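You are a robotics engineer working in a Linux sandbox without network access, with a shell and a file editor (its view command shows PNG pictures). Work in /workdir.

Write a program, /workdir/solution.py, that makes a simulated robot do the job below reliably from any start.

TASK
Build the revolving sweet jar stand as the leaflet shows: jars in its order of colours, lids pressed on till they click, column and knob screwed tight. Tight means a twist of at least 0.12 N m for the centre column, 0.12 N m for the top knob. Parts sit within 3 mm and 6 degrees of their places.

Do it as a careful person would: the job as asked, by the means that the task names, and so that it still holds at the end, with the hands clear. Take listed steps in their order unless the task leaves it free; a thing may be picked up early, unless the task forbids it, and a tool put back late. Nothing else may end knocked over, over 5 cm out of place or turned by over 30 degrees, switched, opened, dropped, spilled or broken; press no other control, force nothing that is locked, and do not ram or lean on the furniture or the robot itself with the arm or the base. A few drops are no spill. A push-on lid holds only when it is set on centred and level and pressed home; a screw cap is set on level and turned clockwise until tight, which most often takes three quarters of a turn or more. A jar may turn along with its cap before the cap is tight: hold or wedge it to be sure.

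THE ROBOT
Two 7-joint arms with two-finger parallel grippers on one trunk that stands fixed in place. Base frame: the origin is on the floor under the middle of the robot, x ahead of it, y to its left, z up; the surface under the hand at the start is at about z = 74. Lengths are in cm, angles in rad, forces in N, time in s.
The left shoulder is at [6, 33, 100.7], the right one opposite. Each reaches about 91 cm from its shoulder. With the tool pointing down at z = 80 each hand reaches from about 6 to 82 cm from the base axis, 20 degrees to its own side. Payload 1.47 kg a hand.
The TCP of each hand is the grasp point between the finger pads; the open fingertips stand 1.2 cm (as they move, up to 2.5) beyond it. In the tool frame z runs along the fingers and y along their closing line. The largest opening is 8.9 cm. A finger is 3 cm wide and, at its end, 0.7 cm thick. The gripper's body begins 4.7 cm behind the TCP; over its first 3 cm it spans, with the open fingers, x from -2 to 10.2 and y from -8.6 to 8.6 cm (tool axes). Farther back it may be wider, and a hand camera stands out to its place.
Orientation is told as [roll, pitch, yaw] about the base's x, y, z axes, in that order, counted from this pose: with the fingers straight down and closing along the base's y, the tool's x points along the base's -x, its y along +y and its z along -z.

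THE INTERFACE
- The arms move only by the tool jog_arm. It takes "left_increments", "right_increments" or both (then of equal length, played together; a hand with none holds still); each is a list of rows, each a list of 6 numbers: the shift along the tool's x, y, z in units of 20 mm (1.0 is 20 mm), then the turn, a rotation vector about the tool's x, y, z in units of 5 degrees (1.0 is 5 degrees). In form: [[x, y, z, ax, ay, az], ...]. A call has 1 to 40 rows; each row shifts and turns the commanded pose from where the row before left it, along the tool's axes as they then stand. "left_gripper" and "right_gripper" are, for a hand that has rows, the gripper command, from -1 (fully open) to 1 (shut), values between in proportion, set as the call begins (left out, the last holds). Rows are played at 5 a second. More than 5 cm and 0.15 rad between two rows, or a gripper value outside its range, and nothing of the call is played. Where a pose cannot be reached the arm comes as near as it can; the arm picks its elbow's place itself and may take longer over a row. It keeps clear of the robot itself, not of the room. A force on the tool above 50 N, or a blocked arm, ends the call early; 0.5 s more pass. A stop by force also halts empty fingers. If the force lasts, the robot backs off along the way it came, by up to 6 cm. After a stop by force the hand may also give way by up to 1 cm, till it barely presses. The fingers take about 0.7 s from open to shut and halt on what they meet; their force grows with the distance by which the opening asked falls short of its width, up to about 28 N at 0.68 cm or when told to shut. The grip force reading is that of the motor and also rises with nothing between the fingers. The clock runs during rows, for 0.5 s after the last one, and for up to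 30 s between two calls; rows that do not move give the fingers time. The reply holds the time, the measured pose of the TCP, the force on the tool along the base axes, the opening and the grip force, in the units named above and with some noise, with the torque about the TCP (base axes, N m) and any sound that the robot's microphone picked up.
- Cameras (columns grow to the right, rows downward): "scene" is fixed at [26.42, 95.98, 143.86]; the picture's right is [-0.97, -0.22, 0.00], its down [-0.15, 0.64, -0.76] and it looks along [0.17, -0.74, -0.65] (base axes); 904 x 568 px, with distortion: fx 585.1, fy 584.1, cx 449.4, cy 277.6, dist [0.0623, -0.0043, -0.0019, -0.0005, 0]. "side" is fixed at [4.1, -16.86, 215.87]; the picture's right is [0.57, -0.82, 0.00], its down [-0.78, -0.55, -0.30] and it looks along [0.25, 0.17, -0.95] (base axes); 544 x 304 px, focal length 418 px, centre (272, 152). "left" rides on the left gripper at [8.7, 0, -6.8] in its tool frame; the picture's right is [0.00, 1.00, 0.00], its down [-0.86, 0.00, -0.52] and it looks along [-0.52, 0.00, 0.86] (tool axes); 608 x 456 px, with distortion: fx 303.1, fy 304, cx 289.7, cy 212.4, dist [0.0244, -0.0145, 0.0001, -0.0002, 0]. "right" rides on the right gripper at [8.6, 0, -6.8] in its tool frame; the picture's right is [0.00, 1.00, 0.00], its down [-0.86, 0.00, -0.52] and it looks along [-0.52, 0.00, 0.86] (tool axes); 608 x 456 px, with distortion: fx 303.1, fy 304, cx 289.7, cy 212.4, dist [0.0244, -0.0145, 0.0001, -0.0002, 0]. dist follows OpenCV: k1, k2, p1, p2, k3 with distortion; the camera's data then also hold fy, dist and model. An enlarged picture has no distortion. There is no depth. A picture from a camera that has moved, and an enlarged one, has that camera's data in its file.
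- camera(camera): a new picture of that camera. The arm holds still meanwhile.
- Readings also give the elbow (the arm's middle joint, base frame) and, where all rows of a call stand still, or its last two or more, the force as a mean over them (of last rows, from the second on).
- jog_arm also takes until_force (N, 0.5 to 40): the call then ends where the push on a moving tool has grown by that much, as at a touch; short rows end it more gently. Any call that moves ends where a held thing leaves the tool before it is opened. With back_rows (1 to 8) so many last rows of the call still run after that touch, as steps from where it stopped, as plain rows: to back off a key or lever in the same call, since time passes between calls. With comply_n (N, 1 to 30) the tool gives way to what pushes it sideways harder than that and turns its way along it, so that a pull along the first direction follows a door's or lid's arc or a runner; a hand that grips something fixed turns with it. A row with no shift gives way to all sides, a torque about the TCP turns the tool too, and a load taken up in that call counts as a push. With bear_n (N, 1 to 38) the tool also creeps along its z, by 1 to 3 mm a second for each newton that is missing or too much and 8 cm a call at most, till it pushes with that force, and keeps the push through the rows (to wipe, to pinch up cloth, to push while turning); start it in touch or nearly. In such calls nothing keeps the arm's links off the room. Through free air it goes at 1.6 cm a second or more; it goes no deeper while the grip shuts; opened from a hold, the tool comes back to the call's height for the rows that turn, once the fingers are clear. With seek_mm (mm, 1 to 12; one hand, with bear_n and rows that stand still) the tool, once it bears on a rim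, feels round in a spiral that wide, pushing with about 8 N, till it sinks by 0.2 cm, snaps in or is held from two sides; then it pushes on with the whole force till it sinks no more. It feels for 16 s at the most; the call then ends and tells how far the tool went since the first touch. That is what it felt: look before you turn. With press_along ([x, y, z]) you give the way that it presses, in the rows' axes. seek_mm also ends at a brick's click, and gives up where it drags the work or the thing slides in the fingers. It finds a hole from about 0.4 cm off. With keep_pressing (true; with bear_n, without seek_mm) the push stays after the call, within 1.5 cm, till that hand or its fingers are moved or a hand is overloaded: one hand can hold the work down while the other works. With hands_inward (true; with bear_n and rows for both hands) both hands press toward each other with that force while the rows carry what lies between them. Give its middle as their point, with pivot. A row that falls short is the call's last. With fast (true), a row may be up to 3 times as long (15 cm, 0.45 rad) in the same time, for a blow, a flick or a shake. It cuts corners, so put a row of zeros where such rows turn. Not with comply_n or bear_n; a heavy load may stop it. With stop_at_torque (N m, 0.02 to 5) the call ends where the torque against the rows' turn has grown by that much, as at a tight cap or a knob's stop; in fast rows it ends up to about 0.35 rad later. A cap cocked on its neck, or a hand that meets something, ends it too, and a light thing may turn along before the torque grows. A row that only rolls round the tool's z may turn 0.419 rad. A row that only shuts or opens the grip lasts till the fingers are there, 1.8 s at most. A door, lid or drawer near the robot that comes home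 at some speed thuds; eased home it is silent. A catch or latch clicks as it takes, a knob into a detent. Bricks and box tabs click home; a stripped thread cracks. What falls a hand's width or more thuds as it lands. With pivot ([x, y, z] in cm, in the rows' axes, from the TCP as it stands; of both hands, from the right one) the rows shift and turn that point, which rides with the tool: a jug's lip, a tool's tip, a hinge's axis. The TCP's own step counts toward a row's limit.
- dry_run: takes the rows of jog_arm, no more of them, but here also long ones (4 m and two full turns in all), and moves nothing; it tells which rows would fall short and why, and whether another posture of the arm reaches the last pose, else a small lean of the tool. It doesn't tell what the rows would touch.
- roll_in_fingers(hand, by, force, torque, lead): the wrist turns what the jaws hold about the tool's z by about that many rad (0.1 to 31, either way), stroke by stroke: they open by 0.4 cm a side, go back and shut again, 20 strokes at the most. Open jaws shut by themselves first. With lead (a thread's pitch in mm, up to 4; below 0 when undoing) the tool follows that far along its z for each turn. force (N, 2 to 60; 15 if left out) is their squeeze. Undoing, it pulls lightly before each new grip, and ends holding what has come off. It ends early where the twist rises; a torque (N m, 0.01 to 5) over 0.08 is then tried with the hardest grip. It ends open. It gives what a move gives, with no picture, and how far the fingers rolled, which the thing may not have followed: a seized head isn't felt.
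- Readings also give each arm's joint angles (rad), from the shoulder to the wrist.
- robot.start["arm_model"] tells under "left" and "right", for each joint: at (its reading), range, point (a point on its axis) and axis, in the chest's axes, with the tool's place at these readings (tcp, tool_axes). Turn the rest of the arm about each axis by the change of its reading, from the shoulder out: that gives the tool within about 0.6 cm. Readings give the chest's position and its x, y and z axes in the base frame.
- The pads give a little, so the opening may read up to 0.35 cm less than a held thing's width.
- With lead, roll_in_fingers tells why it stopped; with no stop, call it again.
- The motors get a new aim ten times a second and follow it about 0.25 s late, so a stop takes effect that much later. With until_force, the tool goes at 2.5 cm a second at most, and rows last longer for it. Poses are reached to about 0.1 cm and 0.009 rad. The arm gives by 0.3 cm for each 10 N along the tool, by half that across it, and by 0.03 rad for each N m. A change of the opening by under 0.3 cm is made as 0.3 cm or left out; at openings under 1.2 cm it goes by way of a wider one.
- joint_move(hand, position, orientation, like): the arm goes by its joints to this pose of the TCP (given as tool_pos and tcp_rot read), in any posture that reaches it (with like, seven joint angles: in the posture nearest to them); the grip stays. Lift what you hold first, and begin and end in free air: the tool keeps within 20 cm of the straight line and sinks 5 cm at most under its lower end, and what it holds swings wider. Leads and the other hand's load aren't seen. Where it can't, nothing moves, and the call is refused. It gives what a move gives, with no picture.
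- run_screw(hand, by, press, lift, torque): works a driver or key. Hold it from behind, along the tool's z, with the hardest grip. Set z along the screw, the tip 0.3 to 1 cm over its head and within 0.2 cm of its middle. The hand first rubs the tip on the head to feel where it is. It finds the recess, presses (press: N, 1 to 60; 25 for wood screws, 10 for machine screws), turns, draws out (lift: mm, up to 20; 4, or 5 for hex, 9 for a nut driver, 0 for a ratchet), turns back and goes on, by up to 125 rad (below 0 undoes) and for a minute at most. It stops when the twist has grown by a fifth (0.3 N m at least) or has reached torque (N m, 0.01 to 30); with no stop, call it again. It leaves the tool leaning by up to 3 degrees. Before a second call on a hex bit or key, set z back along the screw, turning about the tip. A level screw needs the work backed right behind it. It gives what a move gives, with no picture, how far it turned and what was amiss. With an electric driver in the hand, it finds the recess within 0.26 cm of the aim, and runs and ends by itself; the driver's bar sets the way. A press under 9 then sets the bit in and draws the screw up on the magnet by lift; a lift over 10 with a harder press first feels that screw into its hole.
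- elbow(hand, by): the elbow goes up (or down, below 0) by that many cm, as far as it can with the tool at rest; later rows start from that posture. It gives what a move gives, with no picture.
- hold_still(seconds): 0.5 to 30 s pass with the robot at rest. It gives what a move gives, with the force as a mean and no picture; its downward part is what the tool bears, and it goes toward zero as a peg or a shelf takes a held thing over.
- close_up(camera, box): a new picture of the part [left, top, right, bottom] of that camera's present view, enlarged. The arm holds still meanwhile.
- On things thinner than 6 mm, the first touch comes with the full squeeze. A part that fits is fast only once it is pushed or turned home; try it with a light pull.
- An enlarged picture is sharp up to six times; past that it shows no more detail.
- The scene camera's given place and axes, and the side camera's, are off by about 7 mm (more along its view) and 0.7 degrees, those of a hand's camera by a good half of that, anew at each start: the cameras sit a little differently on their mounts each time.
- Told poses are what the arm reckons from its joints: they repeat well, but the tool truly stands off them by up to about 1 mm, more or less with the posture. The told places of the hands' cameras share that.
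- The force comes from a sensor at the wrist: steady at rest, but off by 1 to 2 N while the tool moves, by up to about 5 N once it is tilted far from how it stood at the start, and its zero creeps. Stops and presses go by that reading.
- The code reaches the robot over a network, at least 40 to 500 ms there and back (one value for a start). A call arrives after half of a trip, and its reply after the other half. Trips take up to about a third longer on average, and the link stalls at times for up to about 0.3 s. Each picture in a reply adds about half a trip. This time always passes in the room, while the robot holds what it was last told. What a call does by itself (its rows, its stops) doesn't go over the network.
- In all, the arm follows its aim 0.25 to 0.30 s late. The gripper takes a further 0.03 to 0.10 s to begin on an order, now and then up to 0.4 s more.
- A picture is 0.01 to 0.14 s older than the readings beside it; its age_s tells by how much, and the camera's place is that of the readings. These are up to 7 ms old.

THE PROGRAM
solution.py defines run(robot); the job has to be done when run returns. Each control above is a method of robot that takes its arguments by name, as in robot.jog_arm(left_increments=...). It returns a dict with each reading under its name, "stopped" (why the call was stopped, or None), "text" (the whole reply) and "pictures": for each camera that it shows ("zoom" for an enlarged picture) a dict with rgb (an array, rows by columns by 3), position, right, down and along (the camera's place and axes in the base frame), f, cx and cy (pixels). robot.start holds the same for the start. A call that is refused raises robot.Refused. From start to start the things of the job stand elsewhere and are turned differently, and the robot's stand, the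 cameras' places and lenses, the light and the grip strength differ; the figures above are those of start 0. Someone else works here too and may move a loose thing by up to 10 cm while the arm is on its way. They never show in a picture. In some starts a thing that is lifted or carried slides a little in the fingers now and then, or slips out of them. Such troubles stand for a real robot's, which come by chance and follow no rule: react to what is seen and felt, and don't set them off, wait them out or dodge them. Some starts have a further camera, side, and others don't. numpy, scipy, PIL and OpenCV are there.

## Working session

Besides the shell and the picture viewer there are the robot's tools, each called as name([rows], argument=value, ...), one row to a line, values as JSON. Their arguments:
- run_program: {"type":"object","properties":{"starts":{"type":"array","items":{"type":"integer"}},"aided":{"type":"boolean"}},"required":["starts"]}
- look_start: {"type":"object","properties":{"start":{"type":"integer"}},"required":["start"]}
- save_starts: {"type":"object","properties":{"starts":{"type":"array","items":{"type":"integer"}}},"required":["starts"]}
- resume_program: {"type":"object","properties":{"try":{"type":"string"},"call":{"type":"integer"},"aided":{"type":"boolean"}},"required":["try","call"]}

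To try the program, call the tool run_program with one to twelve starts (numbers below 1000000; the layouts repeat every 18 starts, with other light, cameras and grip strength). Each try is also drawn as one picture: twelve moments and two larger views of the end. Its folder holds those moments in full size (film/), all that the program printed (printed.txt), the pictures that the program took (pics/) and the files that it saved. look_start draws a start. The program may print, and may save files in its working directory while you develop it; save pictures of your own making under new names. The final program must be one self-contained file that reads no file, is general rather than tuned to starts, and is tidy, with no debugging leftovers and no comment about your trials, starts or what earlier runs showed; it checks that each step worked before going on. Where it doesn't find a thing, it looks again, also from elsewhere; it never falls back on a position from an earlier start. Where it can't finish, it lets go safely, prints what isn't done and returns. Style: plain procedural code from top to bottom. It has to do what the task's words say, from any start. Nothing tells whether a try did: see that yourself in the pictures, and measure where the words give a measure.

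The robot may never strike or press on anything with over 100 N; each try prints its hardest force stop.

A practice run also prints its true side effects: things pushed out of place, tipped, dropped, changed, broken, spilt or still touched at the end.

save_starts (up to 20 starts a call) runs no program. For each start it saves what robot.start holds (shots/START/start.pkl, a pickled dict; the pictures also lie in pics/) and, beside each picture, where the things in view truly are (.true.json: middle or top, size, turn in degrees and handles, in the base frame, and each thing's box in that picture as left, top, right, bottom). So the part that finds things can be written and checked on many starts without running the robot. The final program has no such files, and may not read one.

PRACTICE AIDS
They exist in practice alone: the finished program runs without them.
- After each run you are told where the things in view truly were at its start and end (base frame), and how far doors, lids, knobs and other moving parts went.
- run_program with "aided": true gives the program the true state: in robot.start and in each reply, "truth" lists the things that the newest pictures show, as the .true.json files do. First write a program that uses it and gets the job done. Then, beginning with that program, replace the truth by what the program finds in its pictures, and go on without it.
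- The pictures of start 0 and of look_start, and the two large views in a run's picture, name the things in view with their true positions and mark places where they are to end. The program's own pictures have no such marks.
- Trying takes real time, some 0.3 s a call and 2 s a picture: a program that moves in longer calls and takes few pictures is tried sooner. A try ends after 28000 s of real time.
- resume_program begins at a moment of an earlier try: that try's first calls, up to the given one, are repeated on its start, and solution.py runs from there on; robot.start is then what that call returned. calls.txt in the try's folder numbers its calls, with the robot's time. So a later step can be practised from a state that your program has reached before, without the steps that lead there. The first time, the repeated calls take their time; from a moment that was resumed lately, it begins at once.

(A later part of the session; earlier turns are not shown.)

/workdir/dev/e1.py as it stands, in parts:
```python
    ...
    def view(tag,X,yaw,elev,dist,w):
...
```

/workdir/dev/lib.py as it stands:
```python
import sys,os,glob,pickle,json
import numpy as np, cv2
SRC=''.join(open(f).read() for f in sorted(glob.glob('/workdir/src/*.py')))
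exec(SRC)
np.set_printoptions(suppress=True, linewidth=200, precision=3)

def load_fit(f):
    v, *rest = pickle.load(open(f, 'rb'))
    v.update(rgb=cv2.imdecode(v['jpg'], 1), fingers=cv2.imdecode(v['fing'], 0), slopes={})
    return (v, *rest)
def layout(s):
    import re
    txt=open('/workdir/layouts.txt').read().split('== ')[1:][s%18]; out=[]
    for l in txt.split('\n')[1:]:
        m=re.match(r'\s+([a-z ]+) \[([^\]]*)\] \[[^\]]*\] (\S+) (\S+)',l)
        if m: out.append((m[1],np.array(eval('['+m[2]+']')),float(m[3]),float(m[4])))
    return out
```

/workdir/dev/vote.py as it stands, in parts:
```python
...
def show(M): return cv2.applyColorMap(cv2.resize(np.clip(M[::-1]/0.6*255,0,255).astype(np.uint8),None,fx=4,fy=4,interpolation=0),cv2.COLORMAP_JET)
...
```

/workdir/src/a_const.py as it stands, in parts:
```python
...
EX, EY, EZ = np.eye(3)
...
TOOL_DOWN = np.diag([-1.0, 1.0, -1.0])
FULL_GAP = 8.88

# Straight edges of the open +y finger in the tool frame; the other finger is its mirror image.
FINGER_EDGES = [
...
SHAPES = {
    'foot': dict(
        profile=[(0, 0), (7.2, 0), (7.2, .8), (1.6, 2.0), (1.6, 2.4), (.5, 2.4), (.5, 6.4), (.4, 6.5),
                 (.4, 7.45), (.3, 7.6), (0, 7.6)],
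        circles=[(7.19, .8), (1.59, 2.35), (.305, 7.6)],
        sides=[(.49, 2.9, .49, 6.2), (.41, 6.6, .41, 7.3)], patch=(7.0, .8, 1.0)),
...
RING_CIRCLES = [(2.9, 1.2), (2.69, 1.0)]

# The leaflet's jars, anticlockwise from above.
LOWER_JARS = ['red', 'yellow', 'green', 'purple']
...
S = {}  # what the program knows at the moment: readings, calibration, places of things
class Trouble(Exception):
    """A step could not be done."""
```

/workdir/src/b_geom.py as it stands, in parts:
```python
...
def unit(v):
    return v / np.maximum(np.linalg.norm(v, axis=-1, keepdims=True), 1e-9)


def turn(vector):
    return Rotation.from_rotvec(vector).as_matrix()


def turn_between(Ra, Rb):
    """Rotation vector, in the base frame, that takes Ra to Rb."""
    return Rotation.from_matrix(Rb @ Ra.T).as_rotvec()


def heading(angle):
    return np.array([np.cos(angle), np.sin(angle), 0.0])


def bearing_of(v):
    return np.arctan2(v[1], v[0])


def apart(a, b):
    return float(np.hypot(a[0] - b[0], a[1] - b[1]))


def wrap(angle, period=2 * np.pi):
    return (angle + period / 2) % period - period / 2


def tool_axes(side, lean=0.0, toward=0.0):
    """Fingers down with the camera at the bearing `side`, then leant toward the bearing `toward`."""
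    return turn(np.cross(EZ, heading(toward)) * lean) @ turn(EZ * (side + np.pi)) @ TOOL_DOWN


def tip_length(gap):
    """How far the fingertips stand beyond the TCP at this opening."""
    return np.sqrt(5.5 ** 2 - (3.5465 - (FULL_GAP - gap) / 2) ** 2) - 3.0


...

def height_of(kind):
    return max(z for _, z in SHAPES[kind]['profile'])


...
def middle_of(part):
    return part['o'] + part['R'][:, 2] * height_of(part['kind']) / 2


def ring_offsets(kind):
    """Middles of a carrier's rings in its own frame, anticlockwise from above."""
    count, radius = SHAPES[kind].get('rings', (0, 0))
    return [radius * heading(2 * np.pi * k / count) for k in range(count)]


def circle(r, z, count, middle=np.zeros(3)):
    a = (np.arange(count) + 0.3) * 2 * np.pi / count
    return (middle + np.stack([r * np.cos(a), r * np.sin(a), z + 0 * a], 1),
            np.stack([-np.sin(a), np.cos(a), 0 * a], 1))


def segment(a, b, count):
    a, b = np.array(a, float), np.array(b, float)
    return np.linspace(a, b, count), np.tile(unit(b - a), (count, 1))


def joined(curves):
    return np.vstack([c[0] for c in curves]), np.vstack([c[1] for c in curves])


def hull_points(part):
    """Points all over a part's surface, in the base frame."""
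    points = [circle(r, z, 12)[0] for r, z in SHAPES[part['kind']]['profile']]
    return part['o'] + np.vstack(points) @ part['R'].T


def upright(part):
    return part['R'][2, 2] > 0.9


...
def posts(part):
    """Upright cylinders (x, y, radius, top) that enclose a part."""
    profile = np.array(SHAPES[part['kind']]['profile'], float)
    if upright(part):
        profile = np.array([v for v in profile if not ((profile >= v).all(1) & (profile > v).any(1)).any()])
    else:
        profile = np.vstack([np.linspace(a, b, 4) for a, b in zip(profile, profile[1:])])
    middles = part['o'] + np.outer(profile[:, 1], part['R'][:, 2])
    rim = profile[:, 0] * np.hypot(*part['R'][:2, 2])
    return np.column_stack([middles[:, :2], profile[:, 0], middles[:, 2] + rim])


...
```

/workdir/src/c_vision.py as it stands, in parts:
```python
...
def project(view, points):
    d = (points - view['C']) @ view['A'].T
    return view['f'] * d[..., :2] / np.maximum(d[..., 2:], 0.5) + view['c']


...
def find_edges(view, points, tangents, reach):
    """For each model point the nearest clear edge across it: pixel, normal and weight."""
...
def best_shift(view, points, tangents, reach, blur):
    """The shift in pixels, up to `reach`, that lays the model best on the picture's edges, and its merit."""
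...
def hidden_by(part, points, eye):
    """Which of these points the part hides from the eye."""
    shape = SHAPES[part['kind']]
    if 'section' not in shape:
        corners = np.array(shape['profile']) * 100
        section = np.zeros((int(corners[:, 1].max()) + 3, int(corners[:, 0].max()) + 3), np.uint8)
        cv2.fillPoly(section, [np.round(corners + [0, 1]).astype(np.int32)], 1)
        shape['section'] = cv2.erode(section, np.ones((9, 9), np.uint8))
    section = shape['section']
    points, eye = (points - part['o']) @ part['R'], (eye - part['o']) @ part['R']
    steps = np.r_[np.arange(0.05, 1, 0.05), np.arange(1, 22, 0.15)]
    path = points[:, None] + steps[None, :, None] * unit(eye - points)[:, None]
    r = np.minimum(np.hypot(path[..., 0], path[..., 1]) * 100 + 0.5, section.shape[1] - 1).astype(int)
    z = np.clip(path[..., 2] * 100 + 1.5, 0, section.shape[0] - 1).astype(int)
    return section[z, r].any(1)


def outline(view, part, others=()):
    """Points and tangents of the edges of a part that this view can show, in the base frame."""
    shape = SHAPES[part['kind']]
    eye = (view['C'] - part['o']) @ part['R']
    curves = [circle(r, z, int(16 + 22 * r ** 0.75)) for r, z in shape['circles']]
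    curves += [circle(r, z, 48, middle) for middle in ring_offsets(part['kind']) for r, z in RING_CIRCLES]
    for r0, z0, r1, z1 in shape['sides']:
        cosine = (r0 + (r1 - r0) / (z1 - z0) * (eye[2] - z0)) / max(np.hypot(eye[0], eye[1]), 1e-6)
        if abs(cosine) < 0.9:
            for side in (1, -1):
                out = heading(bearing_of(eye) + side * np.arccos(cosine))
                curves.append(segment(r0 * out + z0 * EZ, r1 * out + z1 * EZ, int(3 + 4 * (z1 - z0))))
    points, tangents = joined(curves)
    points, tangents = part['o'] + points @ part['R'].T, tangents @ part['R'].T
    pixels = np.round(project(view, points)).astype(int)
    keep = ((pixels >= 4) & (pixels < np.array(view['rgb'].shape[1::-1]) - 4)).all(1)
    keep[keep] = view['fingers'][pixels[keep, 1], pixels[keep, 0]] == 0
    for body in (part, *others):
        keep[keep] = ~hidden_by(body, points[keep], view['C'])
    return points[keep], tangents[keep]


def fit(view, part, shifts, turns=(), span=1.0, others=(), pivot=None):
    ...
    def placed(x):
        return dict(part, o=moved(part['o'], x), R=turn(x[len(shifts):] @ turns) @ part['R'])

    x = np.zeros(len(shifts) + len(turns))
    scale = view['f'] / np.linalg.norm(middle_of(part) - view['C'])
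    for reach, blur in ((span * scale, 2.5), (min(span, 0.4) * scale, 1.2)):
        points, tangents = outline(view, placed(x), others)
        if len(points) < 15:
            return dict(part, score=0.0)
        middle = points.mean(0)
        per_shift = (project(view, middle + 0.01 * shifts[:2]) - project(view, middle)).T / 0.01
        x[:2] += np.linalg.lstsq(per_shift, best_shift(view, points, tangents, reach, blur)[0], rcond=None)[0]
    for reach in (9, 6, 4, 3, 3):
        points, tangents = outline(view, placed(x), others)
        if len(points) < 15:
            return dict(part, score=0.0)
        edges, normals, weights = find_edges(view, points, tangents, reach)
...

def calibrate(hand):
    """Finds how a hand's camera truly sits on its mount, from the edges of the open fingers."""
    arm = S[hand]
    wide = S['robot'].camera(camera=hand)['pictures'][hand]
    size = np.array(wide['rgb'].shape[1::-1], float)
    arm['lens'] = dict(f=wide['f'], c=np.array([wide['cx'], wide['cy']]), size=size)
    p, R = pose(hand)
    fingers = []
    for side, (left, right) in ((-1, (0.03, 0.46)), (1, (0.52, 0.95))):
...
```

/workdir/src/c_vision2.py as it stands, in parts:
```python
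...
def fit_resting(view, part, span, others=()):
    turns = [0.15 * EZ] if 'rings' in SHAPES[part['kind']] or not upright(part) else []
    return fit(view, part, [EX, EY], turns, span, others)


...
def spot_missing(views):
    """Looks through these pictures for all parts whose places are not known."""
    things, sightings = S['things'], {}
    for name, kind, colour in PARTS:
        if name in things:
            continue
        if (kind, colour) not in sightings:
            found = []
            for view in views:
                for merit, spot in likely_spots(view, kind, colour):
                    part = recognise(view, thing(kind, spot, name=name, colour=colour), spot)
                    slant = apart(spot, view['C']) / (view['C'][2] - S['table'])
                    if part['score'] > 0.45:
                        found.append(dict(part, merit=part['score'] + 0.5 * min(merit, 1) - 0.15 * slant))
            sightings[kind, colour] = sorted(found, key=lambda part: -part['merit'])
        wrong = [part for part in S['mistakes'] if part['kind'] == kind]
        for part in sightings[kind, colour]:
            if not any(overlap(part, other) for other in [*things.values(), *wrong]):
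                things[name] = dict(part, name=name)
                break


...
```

```bash
cd /workdir && python3 - <<'E'
p='src/c_vision2.py'; s=open(p).read()
s=s.replace("if part['score'] > 0.45:","if part['score'] > (0.36 if colour else 0.58):")
open(p,'w').write(s)
E
python3 dev/t_survey.py runs/015_start*
```

```text
1 23s 219 foo 0.84/1.28 | lar 0.79/1.26 | sma 0.78/1.20 | red 0.60/0.98 | yel 0.56/0.92 | gre 0.58/0.97 | pur 0.42/0.80 | ora 0.60/0.89 | blu 0.49/0.84 | col 0.85/1.13 a90 | kno 0.81/1.17 a-3 | lid 0.81/1.28 | lid 0.82/1.23 | lid 0.82/1.22 | lid 0.78/1.18 | lid 0.77/1.18 | lid 0.80/1.18 | lid 0.74/1.09 | whi 0.65/1.08 | bea 0.84/1.31 | bea 0.73/1.14
2 22s 104 foo 0.82/1.26 | lar 0.82/1.26 | sma 0.90/1.32 | red 0.50/0.91 | yel 0.50/0.91 | gre 0.51/0.92 | pur 0.57/0.90 | ora 0.58/0.95 | blu 0.42/0.80 | col 0.54/0.93 a90 | kno 0.78/1.16 a-1 | lid 0.99/1.47 | lid 0.91/1.35 | lid 0.91/1.32 | lid 0.89/1.31 | lid 0.82/1.27 | lid 0.77/1.20 | lid 0.82/1.17 | whi 0.58/0.96 ERR0.9 | bea 0.87/1.27 | bea 0.82/1.20
3 22s 121 foo 0.86/1.30 | lar 0.78/1.23 | sma 0.84/1.23 | red 0.54/0.91 | yel 0.60/0.98 | gre 0.52/0.93 | pur 0.52/0.84 | ora 0.61/0.96 | blu 0.65/1.04 | col 0.58/0.96 a90 | kno 0.69/1.04 a2 | lid 0.96/1.42 | lid 0.89/1.34 | lid 0.85/1.31 | lid 0.88/1.31 | lid 0.86/1.26 | lid 0.85/1.24 | lid 0.83/1.22 | whi 0.63/1.05 | bea 0.89/1.28 | bea 0.88/1.27
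4 20s 231 foo 0.82/1.27 | lar 0.79/1.26 | sma 0.83/1.25 | red 0.53/0.94 | yel 0.61/0.94 | gre 0.50/0.86 | pur 0.59/0.90 | ora 0.59/0.94 | blu 0.55/0.92 | col 0.80/1.16 a90 | kno 0.83/1.21 a1 | lid 0.90/1.39 | lid 0.92/1.37 | lid 0.80/1.26 | lid 0.83/1.23 | lid 0.78/1.22 | lid 0.81/1.21 | lid 0.79/1.08 | whi 0.70/1.10 | bea 0.92/1.35 | bea 0.84/1.27
5 18s 123 foo 0.87/1.26 | lar 0.82/1.27 | sma 0.86/1.27 | red 0.68/0.94 | yel 0.58/0.99 | gre 0.49/0.93 | pur 0.55/0.85 | ora 0.55/0.94 | blu 0.57/0.86 | col 0.72/1.04 a90 | kno 0.73/1.07 a1 | lid 0.90/1.34 | lid 0.87/1.33 | lid 0.87/1.28 | lid 0.84/1.27 | lid 0.81/1.27 | lid 0.79/1.24 | lid 0.83/1.23 | whi 0.71/1.12 | bea 0.94/1.30 | bea 0.84/1.21
6 21s 212 foo 0.85/1.27 | lar 0.76/1.19 | sma 0.83/1.30 | red 0.52/0.91 | yel 0.56/0.94 | gre 0.50/0.87 | pur 0.42/0.79 | ora 0.64/0.96 | blu 0.54/0.88 | col 0.66/1.11 a90 | kno 0.52/0.93 a-3 | lid 0.92/1.35 | lid 0.87/1.29 | lid 0.87/1.28 | lid 0.80/1.26 | lid 0.85/1.25 | lid 0.80/1.20 | lid 0.74/1.11 | whi 0.61/1.05 | bea 1.00/1.41 | bea 0.94/1.36
8 20s 146 foo 0.89/1.25 | lar 0.81/1.20 | sma 0.80/1.24 | red 0.66/1.06 | yel 0.55/0.92 | gre 0.52/0.91 | pur 0.51/0.82 | ora 0.58/0.93 | blu 0.43/0.80 | col 0.62/1.05 a89 | kno 0.72/1.17 a1 | lid 0.90/1.36 | lid 0.88/1.30 | lid 0.85/1.28 | lid 0.86/1.26 | lid 0.83/1.25 | lid 0.84/1.23 | lid 0.79/1.23 | whi 0.55/0.98 | bea 0.88/1.30 | bea 0.82/1.21
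9 19s 160 foo 0.78/1.24 | lar 0.71/1.11 | sma 0.78/1.21 | red 0.47/0.87 | yel 0.59/0.94 | gre 0.44/0.83 | pur 0.53/0.85 | ora 0.57/0.94 | blu 0.55/0.90 | col 0.83/1.22 a90 | kno 0.47/0.93 | lid 0.91/1.38 | lid 0.85/1.27 | lid 0.84/1.25 | lid 0.83/1.23 | lid 0.80/1.23 | lid 0.81/1.20 | lid 0.73/1.16 | whi 0.65/1.04 | bea 0.93/1.20 | bea 0.78/1.18
```

View /workdir/v/s.jpg

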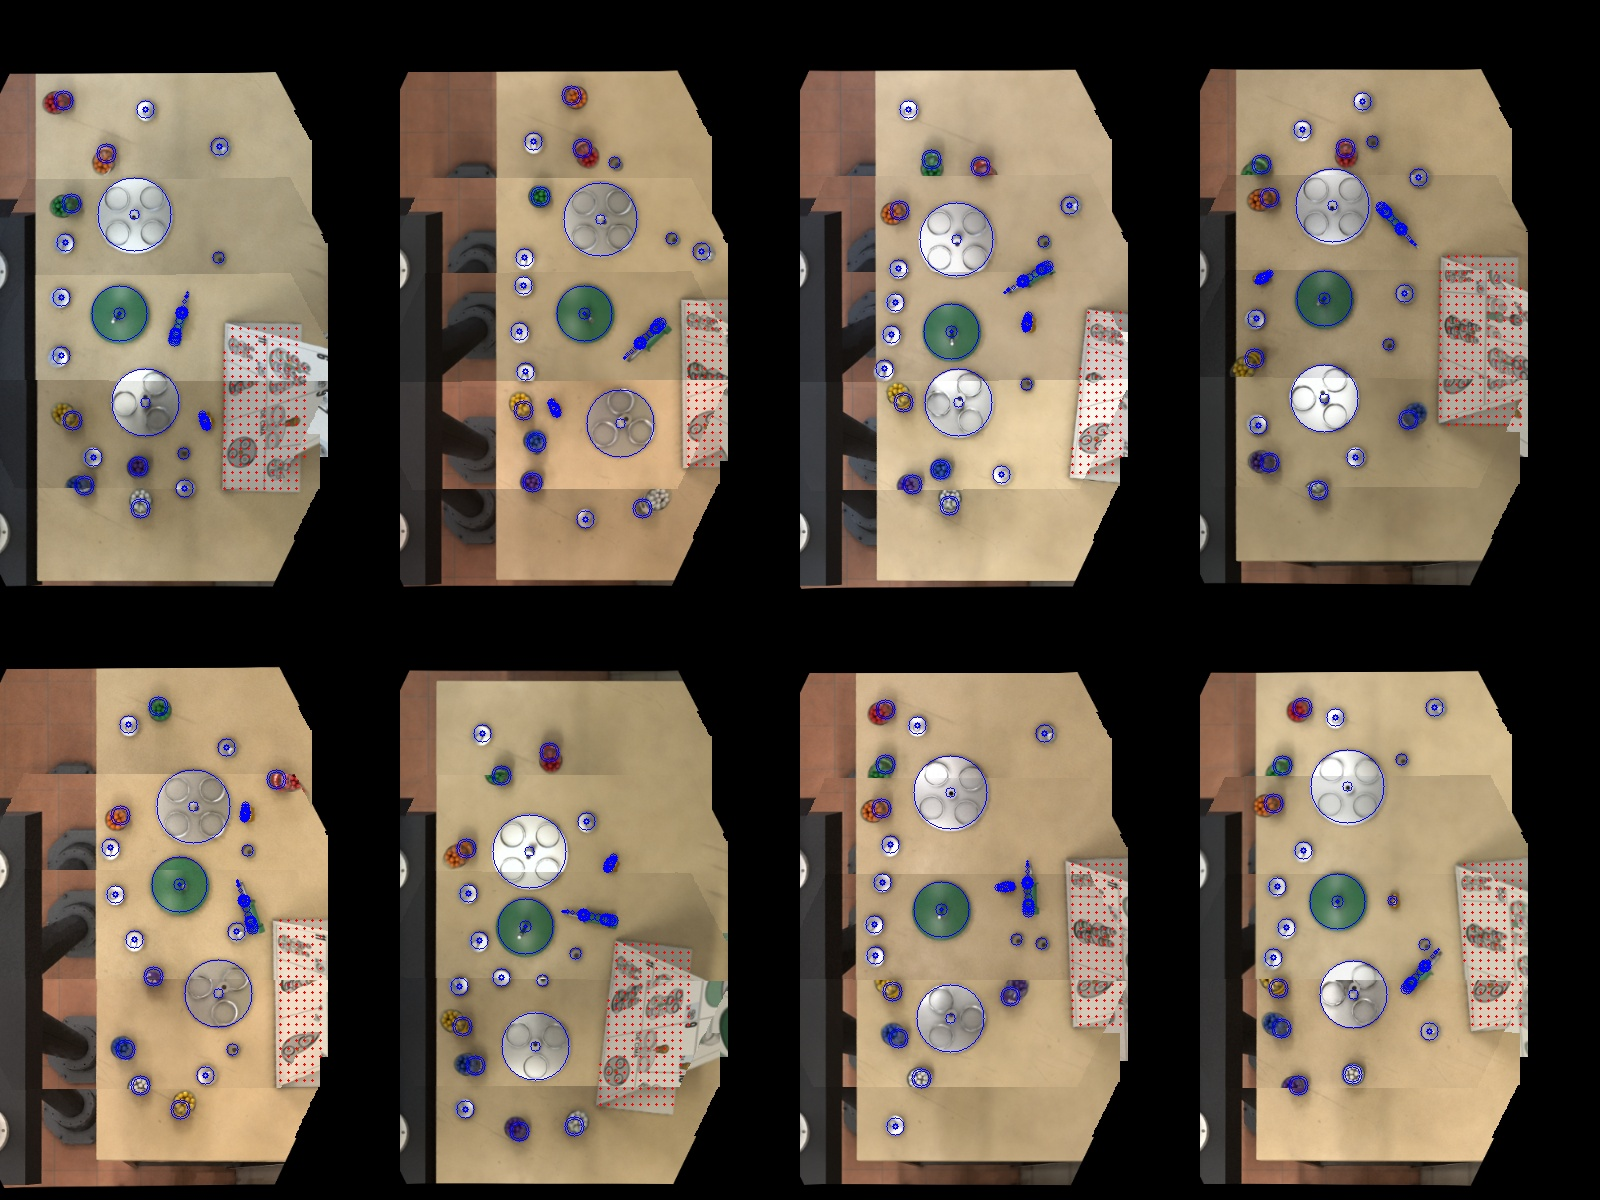

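```bash
cd /workdir && python3 - <<'E'
p='src/a_const.py'; s=open(p).read()
s=s.replace("""# The leaflet's jars""","""# How a part is held: its width there, and how far the fingertips stay above its bottom.
GRIPS = {'bearing': (3.0, .15), 'large carrier': (2.6, 1.4), 'small carrier': (2.6, 1.4), 'column': (3.2, 6.2),
         'knob': (2.75, 1.3), 'jar': (5.2, 2.6), 'lid': (1.8, 1.3)}
# The same for a part that lies: its width there, and how far from its bottom that is.
LYING_GRIPS = {'column': (2.4, 4.3), 'knob': (2.75, 2.55)}
# Leans of the hand (above 0 with the camera up) that leave room over the table before and after a quarter turn.
STANDING_UP = {'column': (.85, -.52), 'knob': (1.05, -.52)}
SLACK = 1.6  # how much wider than a part the fingers open

# Heights over the table at which the parts on the axis sit before they are screwed down, and where their spindles end.
LEVELS = {'lower bearing': 2.4, 'large carrier': 3.4, 'column': 6.95, 'upper bearing': 14.0, 'small carrier': 15.0,
          'knob': 18.5}
SPINDLE_TIPS = (7.6, 19.2)
THREAD_PITCH, THREAD_TRAVEL, TORQUE = 1.25, 0.35, 0.26  # mm, cm, N m

# The leaflet's jars""")
open(p,'w').write(s)

p='src/b_geom.py'; s=open(p).read()
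s=s.replace('''def tool_axes(side, lean=0.0, toward=0.0):
    """Fingers down with the camera at the bearing `side`, then leant toward the bearing `toward`."""
    return turn(np.cross(EZ, heading(toward)) * lean) @ turn(EZ * (side + np.pi)) @ TOOL_DOWN
''','''def tool_axes(side, lean=0.0):
    """Fingers down with the camera at the bearing `side`, then leant so that the camera rises."""
    return turn(EZ * (side + np.pi)) @ TOOL_DOWN @ turn(EY * lean)
''')
s=s.replace('''def height_of(kind):''','''def into_frame(part, p, R):
    return dict(part, o=(part['o'] - p) @ R, R=R.T @ part['R'])


def out_of_frame(part, p, R):
    return dict(part, o=p + R @ part['o'], R=R @ part['R'])


def pieces(part):
    """A part and all that has been built onto it."""
    riders = [out_of_frame(rider, part['o'], part['R']) for rider in part.get('riders', ())]
    return [dict(part, riders=()), *riders]


def height_of(kind):''')
s=s.replace('''    profile = np.array(SHAPES[part['kind']]['profile'], float)
    if upright(part):''','''    if part.get('riders'):
        return np.vstack([posts(piece) for piece in pieces(part)])
    profile = np.array(SHAPES[part['kind']]['profile'], float)
    if upright(part):''')
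s=s.replace("""        profile = np.vstack([np.linspace(a, b, 4) for a, b in zip(profile, profile[1:])])
""","""        steps = [np.linspace(a, b, 2 + int(abs(b[1] - a[1]))) for a, b in zip(profile[1:], profile[2:-1])]
        profile = np.vstack(steps)
""")
open(p,'w').write(s)

p='src/c_vision.py'; s=open(p).read()
old=s[s.index("def outline(view"):s.index("def calibrate(hand)")]
new='''def edges_of(part, eye):
    """Points and tangents of a part's edges as seen from the eye, hidden or not, in the base frame."""
    shape, eye = SHAPES[part['kind']], (eye - part['o']) @ part['R']
    curves = [circle(r, z, int(16 + 22 * r ** 0.75)) for r, z in shape['circles']]
    curves += [circle(r, z, 48, middle) for middle in ring_offsets(part['kind']) for r, z in RING_CIRCLES]
    for r0, z0, r1, z1 in shape['sides']:
        cosine = (r0 + (r1 - r0) / (z1 - z0) * (eye[2] - z0)) / max(np.hypot(eye[0], eye[1]), 1e-6)
        if abs(cosine) < 0.9:
            for side in (1, -1):
                out = heading(bearing_of(eye) + side * np.arccos(cosine))
                curves.append(segment(r0 * out + z0 * EZ, r1 * out + z1 * EZ, int(3 + 4 * (z1 - z0))))
    points, tangents = joined(curves)
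    return part['o'] + points @ part['R'].T, tangents @ part['R'].T


def outline(view, part, others=()):
    """Those edges of a part and its riders that this view can show."""
    points, tangents = joined([edges_of(piece, view['C']) for piece in pieces(part)])
    pixels = np.round(project(view, points)).astype(int)
    keep = ((pixels >= 4) & (pixels < np.array(view['rgb'].shape[1::-1]) - 4)).all(1)
    keep[keep] = view['fingers'][pixels[keep, 1], pixels[keep, 0]] == 0
    for body in [piece for whole in (part, *others) for piece in pieces(whole)]:
        keep[keep] = ~hidden_by(body, points[keep], view['C'])
    return points[keep], tangents[keep]


def fit(view, part, shifts, turns=(), span=1.0, swing=0.0, others=(), pivot=None):
    """Lays a part's edges on the picture.

    shifts and turns are the ways in which the part may have moved, each as long as it is likely to be.
    The first two shifts are searched `span` far, the first turn `swing` far. The result's score is
    the share of its edges that were found, and None where too little of it shows.
    """
    shifts, turns = np.array(shifts, float), np.array(turns, float).reshape(-1, 3)
    pivot = middle_of(part) if pivot is None else pivot

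    def moved(points, x):
        return (points - pivot) @ turn(x[len(shifts):] @ turns).T + pivot + x[:len(shifts)] @ shifts

    def placed(x):
        return dict(part, o=moved(part['o'], x), R=turn(x[len(shifts):] @ turns) @ part['R'])

    x = np.zeros(len(shifts) + len(turns))
    scale = view['f'] / np.linalg.norm(middle_of(part) - view['C'])
    points, tangents = outline(view, part, others)
    if len(points) < 15:
        return dict(part, score=None)
    if swing:
        angles = np.linspace(-swing, swing, 2 * int(swing / 0.03) + 1)
        merits = [best_shift(view, (points - pivot) @ Q.T + pivot, tangents @ Q.T, min(span, 0.5) * scale, 2.5)[1]
                  for Q in turn(np.outer(angles, unit(turns[0])))]
        x[len(shifts)] = angles[np.argmax(merits)] / np.linalg.norm(turns[0])
    for reach, blur in ((span * scale, 2.5), (min(span, 0.4) * scale, 1.2), (9, 0), (6, 0), (4, 0), (3, 0), (3, 0)):
        points, tangents = outline(view, placed(x), others)
        if len(points) < 15:
            return dict(part, score=0.0)
        if blur:
            middle = points.mean(0)
            per_shift = (project(view, middle + 0.01 * shifts[:2]) - project(view, middle)).T / 0.01
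            x[:2] += np.linalg.lstsq(per_shift, best_shift(view, points, tangents, reach, blur)[0], rcond=None)[0]
            continue
        edges, normals, weights = find_edges(view, points, tangents, reach)
        rest = (points - pivot - x[:len(shifts)] @ shifts) @ turn(x[len(shifts):] @ turns) + pivot

        def misses(x):
            return ((project(view, moved(rest, x)) - edges) * normals).sum(1)

        x = least_squares(lambda x: np.r_[weights * misses(x), x], x, loss='soft_l1', f_scale=reach / 4,
                          max_nfev=12).x
    return dict(placed(x), score=float(np.mean(np.minimum(weights / 0.3, 1) * (np.abs(misses(x)) < 1.5))))


'''
new=new.replace("return dict(part, score=None)","return dict(part, score=0.0)").replace("the share of its edges that were found, and None where too little of it shows.","the share of its edges that were found.")
s=s.replace(old,new)
s=s.replace('''    points, eye = (points - part['o']) @ part['R'], (eye - part['o']) @ part['R']
    steps = np.r_[np.arange(0.05, 1, 0.05), np.arange(1, 22, 0.15)]
    path = points[:, None] + steps[None, :, None] * unit(eye - points)[:, None]
    r = np.minimum(np.hypot(path[..., 0], path[..., 1]) * 100 + 0.5, section.shape[1] - 1).astype(int)
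    z = np.clip(path[..., 2] * 100 + 1.5, 0, section.shape[0] - 1).astype(int)
    return section[z, r].any(1)
''','''    points, eye = (points - part['o']) @ part['R'], (eye - part['o']) @ part['R']
    rays, half = unit(eye - points), np.array([section.shape[1], 0, section.shape[0] / 2]) / 100
    hidden = np.linalg.norm(np.cross(half * EZ - points, rays), axis=1) < np.linalg.norm(half)
    steps = np.r_[np.arange(0.05, 1, 0.05), np.arange(1, 26, 0.15)]
    path = points[hidden, None] + steps[None, :, None] * rays[hidden, None]
    r = np.minimum(np.hypot(path[..., 0], path[..., 1]) * 100 + 0.5, section.shape[1] - 1).astype(int)
    z = np.clip(path[..., 2] * 100 + 1.5, 0, section.shape[0] - 1).astype(int)
    hidden[hidden] = section[z, r].any(1)
    return hidden
''')
open(p,'w').write(s)

p='src/c_vision2.py'; s=open(p).read()
s=s.replace("return fit(view, part, [EX, EY], turns, span, others)","return fit(view, part, [EX, EY], turns, span, others=others)")
s=s.replace("        if name in things:\n","        if name in things or name in S['used']:\n")
open(p,'w').write(s)
E
cat > src/d_motion.py <<'E'


# ---------------------------------------------------------------- moving

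def act(control, **arguments):
    S['reply'] = getattr(S['robot'], control)(**arguments)
    S['clicked'] = S['clicked'] or 'snap' in str(S['reply'].get('heard'))
    return S['reply']


def pose(hand):
    angles = S['reply'][hand + '_tcp_rot']
    return np.array(S['reply'][hand + '_tool_pos'], float), Rotation.from_euler('xyz', angles).as_matrix() @ TOOL_DOWN


def gap(hand):
    return S['reply'][hand + '_finger_gap']


def force(hand):
    return np.array(S['reply'][hand + '_force'], float)


def load(hand):
    """The part in the hand, where it is now."""
    return out_of_frame(S[hand]['load'], *pose(hand))


def aim(hand):
    """The pose last commanded, which the next rows start from; the measured one where they differ."""
    p, R = pose(hand)
    told_p, told_R = S[hand].get('aim', (p, R))
    if np.linalg.norm(p - told_p) > 0.07 or np.linalg.norm(turn_between(R, told_R)) > 0.007:
        return p, R
    return told_p, told_R


def line(start, end, step):
    """Poses evenly spaced from after `start` to `end`."""
    (pa, Ra), (pb, Rb) = start, end
    swing = turn_between(Ra, Rb)
    count = int(max(1, np.ceil(np.linalg.norm(pb - pa) / step), np.ceil(np.linalg.norm(swing) / 0.14)))
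    return [(pa + (pb - pa) * t, turn(swing * t) @ Ra) for t in np.arange(1, count + 1) / count]


def rows_for(start, poses):
    return [[float(v) for v in (*((pb - pa) @ Ra / 2), *(turn_between(Ra, Rb) @ Ra / np.radians(5)))]
            for (pa, Ra), (pb, Rb) in zip([start, *poses], poses)]


def follow(hand, poses, opening=None, **options):
    """Plays these poses, a row each. Returns why it stopped, or None."""
    if opening is not None:
        options[hand + '_gripper'] = float(np.clip(1 - 2 * opening / FULL_GAP, -1, 1))
    rows, stopped = rows_for(aim(hand), poses), None
    while rows and not stopped:
        stopped = act('jog_arm', **{hand + '_increments': rows[:40]}, **options)['stopped']
        rows = rows[40:]
    S[hand]['aim'] = poses[-1]
    if S[hand]['load'] and gap(hand) < S[hand]['load']['width'] - 0.6:
        part, S[hand]['load'] = load(hand), None
        lose(part)
        raise Trouble(f"the {part['name']} slipped out of the fingers")
    return stopped


def move(hand, p, R=None, step=2.0, **options):
    start = aim(hand)
    return follow(hand, line(start, (p, start[1] if R is None else R), step), **options)


def shift(hand, by, **options):
    return move(hand, aim(hand)[0] + by, **options)


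def set_fingers(hand, opening):
    follow(hand, [aim(hand)], opening=opening)


# ---------------------------------------------------------------- reach and room

def dot(a, b):
    return (a * b).sum(-1, keepdims=True)


def arm_shape(hand, p, R):
    """For one or many tool poses, with the elbow up: the wrist, the elbow, the wrist's bend and its roll."""
    axis, shoulder = R[..., 2], S[hand]['shoulder']
    wrist = flange = p - WRIST_LENGTH * axis
    for _ in range(3):
        span = np.clip(np.linalg.norm(wrist - shoulder, axis=-1, keepdims=True), 8, UPPER_ARM + FOREARM)
        along = unit(wrist - shoulder)
        up = unit(EZ - along * along[..., 2:])
        ahead = (UPPER_ARM ** 2 - FOREARM ** 2 + span ** 2) / (2 * span)
        elbow = shoulder + ahead * along + np.sqrt(np.maximum(UPPER_ARM ** 2 - ahead ** 2, 0)) * up
        link = unit(wrist - elbow)
        link = unit(link + FOREARM_DROOP * np.cross(np.cross(up, along), link))
        out = unit(link - axis * dot(link, axis))
        wrist = flange - WRIST_OFFSET * out
    roll = np.arctan2(dot(np.cross(R[..., 0], out), axis), dot(out, R[..., 0]))[..., 0]
    bend = np.arccos(np.clip(dot(link, axis), -1, 1))[..., 0]
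    return wrist, elbow, bend, roll if hand == 'left' else -roll


def strain(hand, p, R):
    """How near tool poses come to the arm's limits: 0 at ease, 1 at a limit."""
    wrist, _, bend, roll = arm_shape(hand, p, R)
    span = np.linalg.norm(wrist - S[hand]['shoulder'], axis=-1)
    return np.max([(span - 58) / 5.8, (23 - span) / 6, (np.abs(roll) - 1.2) / 1.5, (0.8 - bend) / 0.45, 0 * span], axis=0)


def finger_balls(opening):
    y, tip = opening / 2 + 0.35, tip_length(opening)
    return np.array([(x, side * y, tip - back, 0.4)
                     for x in (-1.1, 0, 1.1) for back in (0.4, 1.4, 2.6, 3.8) for side in (1, -1)])


def body_balls(opening):
    """Balls (x, y, z, radius) in the tool frame round the fingers' links, the gripper's body and its camera."""
    y, tip = opening / 2, tip_length(opening)
    half = np.array([(0, y + .7, tip - 2.2, .9), (0, y + .7, tip - 3.6, .9), (0, y + 1.6, tip - 5.6, 1.8),
                     (0, y + 2.8, tip - 7.6, 2.1), (0, 2.5, -7, 2.3), (0, 2.5, -11.5, 4), (9.6, 1.2, -6.9, 2.2),
                     (9.6, 3.5, -6.9, 2.2)])
    return np.vstack([half, half * [1, -1, 1, 1], [(6, 0, -10.5, 3), (0, 0, -16, 4.6), (0, 0, -21, 5), (0, 0, -26, 5.6)]])


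def obstacles(without=None):
    return np.vstack([S['leaflet'], *[posts(part) for name, part in S['things'].items() if name != without]])


def placed_balls(balls, p, R):
    middles = p[:, None] + np.einsum('nij,bj->nbi', R, balls[:, :3])
    return np.dstack([middles, np.tile(balls[:, 3], (len(p), 1))])


def lowest(balls):
    return (balls[..., 2] - balls[..., 3]).min(-1) - S['table']


def room(hand, p, R, opening, around, carried=None, floor=0.0):
    """For many tool poses, the least distance from the arm and what it carries to the posts `around`.

    The table counts as well: for the gripper's body as it is, and for everything at the height `floor`.
    """
    p, R = np.array(p), np.array(R)
    body = placed_balls(body_balls(opening), p, R)
    wrist, elbow, _, _ = arm_shape(hand, p, R)
    links = np.stack([np.column_stack([wrist + t * (elbow - wrist), 6 + 0 * p[:, 0]]) for t in (0, .2, .4, .6)], 1)
    ends = finger_balls(opening)
    if carried:
        ends = np.vstack([ends, np.pad(hull_points(carried), ((0, 0), (0, 1)))])
    balls = np.hstack([body, links, placed_balls(ends, p, R)])
    least = np.minimum(lowest(balls) - floor if floor else np.inf, lowest(np.hstack([body[:, 2:8], body[:, 10:]])))
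    for n, each in enumerate(balls):
        near = around[((around[:, :2] > each[:, :2].min(0) - 16) & (around[:, :2] < each[:, :2].max(0) + 16)).all(1)]
        beside = np.linalg.norm(each[:, None, :2] - near[:, :2], axis=2) - near[:, 2]
        over = each[:, 2:3] - near[:, 3]
        least[n] = (np.hypot(np.maximum(beside, 0), np.maximum(over, 0)) - each[:, 3:]).min(initial=least[n])
    return least


def into_reach(hand, p, R):
    """The position drawn in toward the shoulder as far as the arm's length demands."""
    shoulder = S[hand]['shoulder']
    while np.linalg.norm(arm_shape(hand, p, R)[0] - shoulder) > 63.8 and apart(p, shoulder) > 30:
        p = p - 0.3 * heading(bearing_of(p - shoulder))
    return p


def sweep(hand, end):
    """Poses to `end` on an arc round the shoulder, turning whichever way the last joint allows."""
    (pa, Ra), (pb, Rb), shoulder = aim(hand), end, S[hand]['shoulder']
    a, b = (np.array([apart(p, shoulder), bearing_of(p - shoulder), p[2]]) for p in (pa, pb))
    _, _, z, w = Rotation.from_matrix(Rb @ Ra.T).as_quat()
    short = wrap(2 * np.arctan2(z, w))
    lean = turn_between(Ra, turn(-short * EZ) @ Rb)
    ways = []
    for yaw in (short, short - np.sign(short) * 2 * np.pi):
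        count = int(2 + max(np.linalg.norm(pb - pa) / 2.5, (abs(yaw) + np.linalg.norm(lean)) / 0.135))
        t = np.linspace(0, 1, count)[:, None]
        p = np.array([shoulder * [1, 1, 0] + r * heading(angle) + z * EZ for r, angle, z in a + t * (b - a)])
        R = turn(t * yaw * EZ) @ turn(t * lean) @ Ra
        rolls = np.unwrap([S['reply'][hand + '_joint angles'][6], *arm_shape(hand, p, R)[3]])
        ways.append((abs(rolls[-1]), list(zip(p, R))))
    return min(ways, key=lambda way: way[0])[1]


def route(hand, end, opening):
    """The lowest way to `end` that keeps clear of everything known, or None."""
    start, path, around, ways = aim(hand), sweep(hand, end), obstacles(), []
    far = apart(start[0], end[0]) > 5 or np.linalg.norm(turn_between(start[1], end[1])) > 0.5
    for level in np.arange(min(start[0][2], end[0][2]), max(start[0][2], S['table'] + 40) + 1, 1.5):
        cruise = [(into_reach(hand, p + EZ * max(level - p[2], 0), R), R) for p, R in path]
        clear = room(hand, *zip(*cruise), opening, around, S[hand]['load'], 5.0 if far else 0.0).min()
        ways.append((min(clear, 2.5), -level, cruise))
        if clear >= 2.5:
            break
    clear, _, cruise = max(ways, key=lambda way: way[:2])
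    corners = [start, cruise[0], *cruise, cruise[-1], end]
    return [step for a, b in zip(corners, corners[1:]) for step in line(a, b, 3.0)] if clear > 0.8 else None


def within_reach(hand, poses):
    """Asks the robot whether its arm can follow these poses."""
    every = len(poses) // 39 + 1
    rows = rows_for(aim(hand), poses[::-every][::-1])
    return not any('fall short' in key for key in S['robot'].dry_run(**{hand + '_increments': rows}))


def raise_elbow(hand):
    drop = arm_shape(hand, *pose(hand))[1][2] - S['reply'][hand + '_elbow'][2]
    if drop > 4:
        act('elbow', hand=hand, by=float(drop))


def travel(hand, p, R, opening=None, below=0.0):
    """Takes the hand over all obstacles to a pose from which it can go on `below` straight down. Says if it did."""
    other = 'right' if hand == 'left' else 'left'
    if not S[other]['parked']:
        park(other)
    S[hand]['parked'] = False
    return go_to(hand, p, R, opening, below)


def go_to(hand, p, R, opening=None, below=0.0):
    raise_elbow(hand)
    poses = route(hand, (p, R), max(gap(hand), opening or 0))
    if poses is None or not within_reach(hand, poses + [(p - below * EZ, R)]):
        return False
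    if follow(hand, poses, opening):
        raise Trouble(f'the {hand} arm was stopped on its way')
    raise_elbow(hand)
    return np.linalg.norm(pose(hand)[0] - p) < 0.5 and np.linalg.norm(turn_between(pose(hand)[1], R)) < 0.04


def park(hand):
    """Takes the hand high up to its own side."""
    side = 0.5 if hand == 'left' else -0.5
    p = (S[hand]['shoulder'] + 36 * heading(side)) * [1, 1, 0] + (S['table'] + 36) * EZ
    S[hand]['parked'] = go_to(hand, p, tool_axes(2 * side))
E
python3 - <<'E'
p='/workdir/src/a_const.py'; s=open(p).read()
s=s.replace("""FULL_GAP = 8.88
""","""FULL_GAP = 8.88
UPPER_ARM, FOREARM, FOREARM_DROOP, WRIST_OFFSET, WRIST_LENGTH = 29.8, 35.1, 0.226, 7.6, 24.7
""")
open(p,'w').write(s)
E
grep -rn "fall short\|fingers rolled" runs/*/printed.txt runs/*/log.txt 2>/dev/null | cut -c1-600 | head -8
```

```text
runs/006_start12/printed.txt:26:left hand would fall short: row 1 (row 1: the arm is stretched; short by 14.2 cm and 0.0 rad; no clear posture reaches the last pose from here)
runs/006_start12/printed.txt:27:{'stopped': None, 'left hand would fall short': 'row 1 (row 1: the arm is stretched; short by 14.2 cm and 0.0 rad; no clear posture reaches the last pose from here)', 'pictures': {}}
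runs/006_start30/printed.txt:26:left hand would fall short: row 1 (row 1: joint 7 at its end (1 is at the shoulder); short by 8.9 cm and 0.0 rad; no clear posture reaches the last pose from here; it does with the tool turned by [0.0, -0.524, 0.0] rad about the base axes)
runs/006_start30/printed.txt:27:{'stopped': None, 'left hand would fall short': 'row 1 (row 1: joint 7 at its end (1 is at the shoulder); short by 8.9 cm and 0.0 rad; no clear posture reaches the last pose from here; it does with the tool turned by [0.0, -0.524, 0.0] rad about the base axes)', 'pictures': {}}
runs/008_start0/printed.txt:1:[1|99s] roll l 0 {'by': 9.0, 'lead': 1.25, 'torque': 0.2, 'force': 15} [46.45, 16.52, 89.67] [-0.013, -0.012, 2.586] F [0.2, -0.3, 0.1] T [0.03, 0.03, -0.01] gap 4.76 0.1 q7 -0.148 el 130 ['fingers rolled: 9.006', 'strokes: 4']
runs/008_start0/printed.txt:23:fingers rolled: 9.006
runs/008_start0/printed.txt:28:[3|140s] roll l 0 {'by': 9.0, 'lead': 1.25, 'torque': 0.2, 'force': 15} [46.38, 16.5, 89.5] [-0.014, -0.005, 3.014] F [-0.5, -0.4, 0.4] T [0.04, -0.07, -0.01] gap 4.76 0.1 q7 0.276 el 130 ['fingers rolled: 9.006', 'strokes: 5']
runs/008_start0/printed.txt:33:[5|154s] roll l 0 {'by': 9.0, 'lead': 1.25, 'torque': 0.2, 'force': 15} [46.42, 16.5, 89.52] [-0.021, -0.001, -3.014] F [0.0, -0.3, 0.2] T [0.03, 0.0, -0.01] gap 4.76 0.0 q7 0.536 el 130 ['fingers rolled: 0.541', 'strokes: 2', 'stopped: the twist at the wrist rose to the torque asked for']
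```

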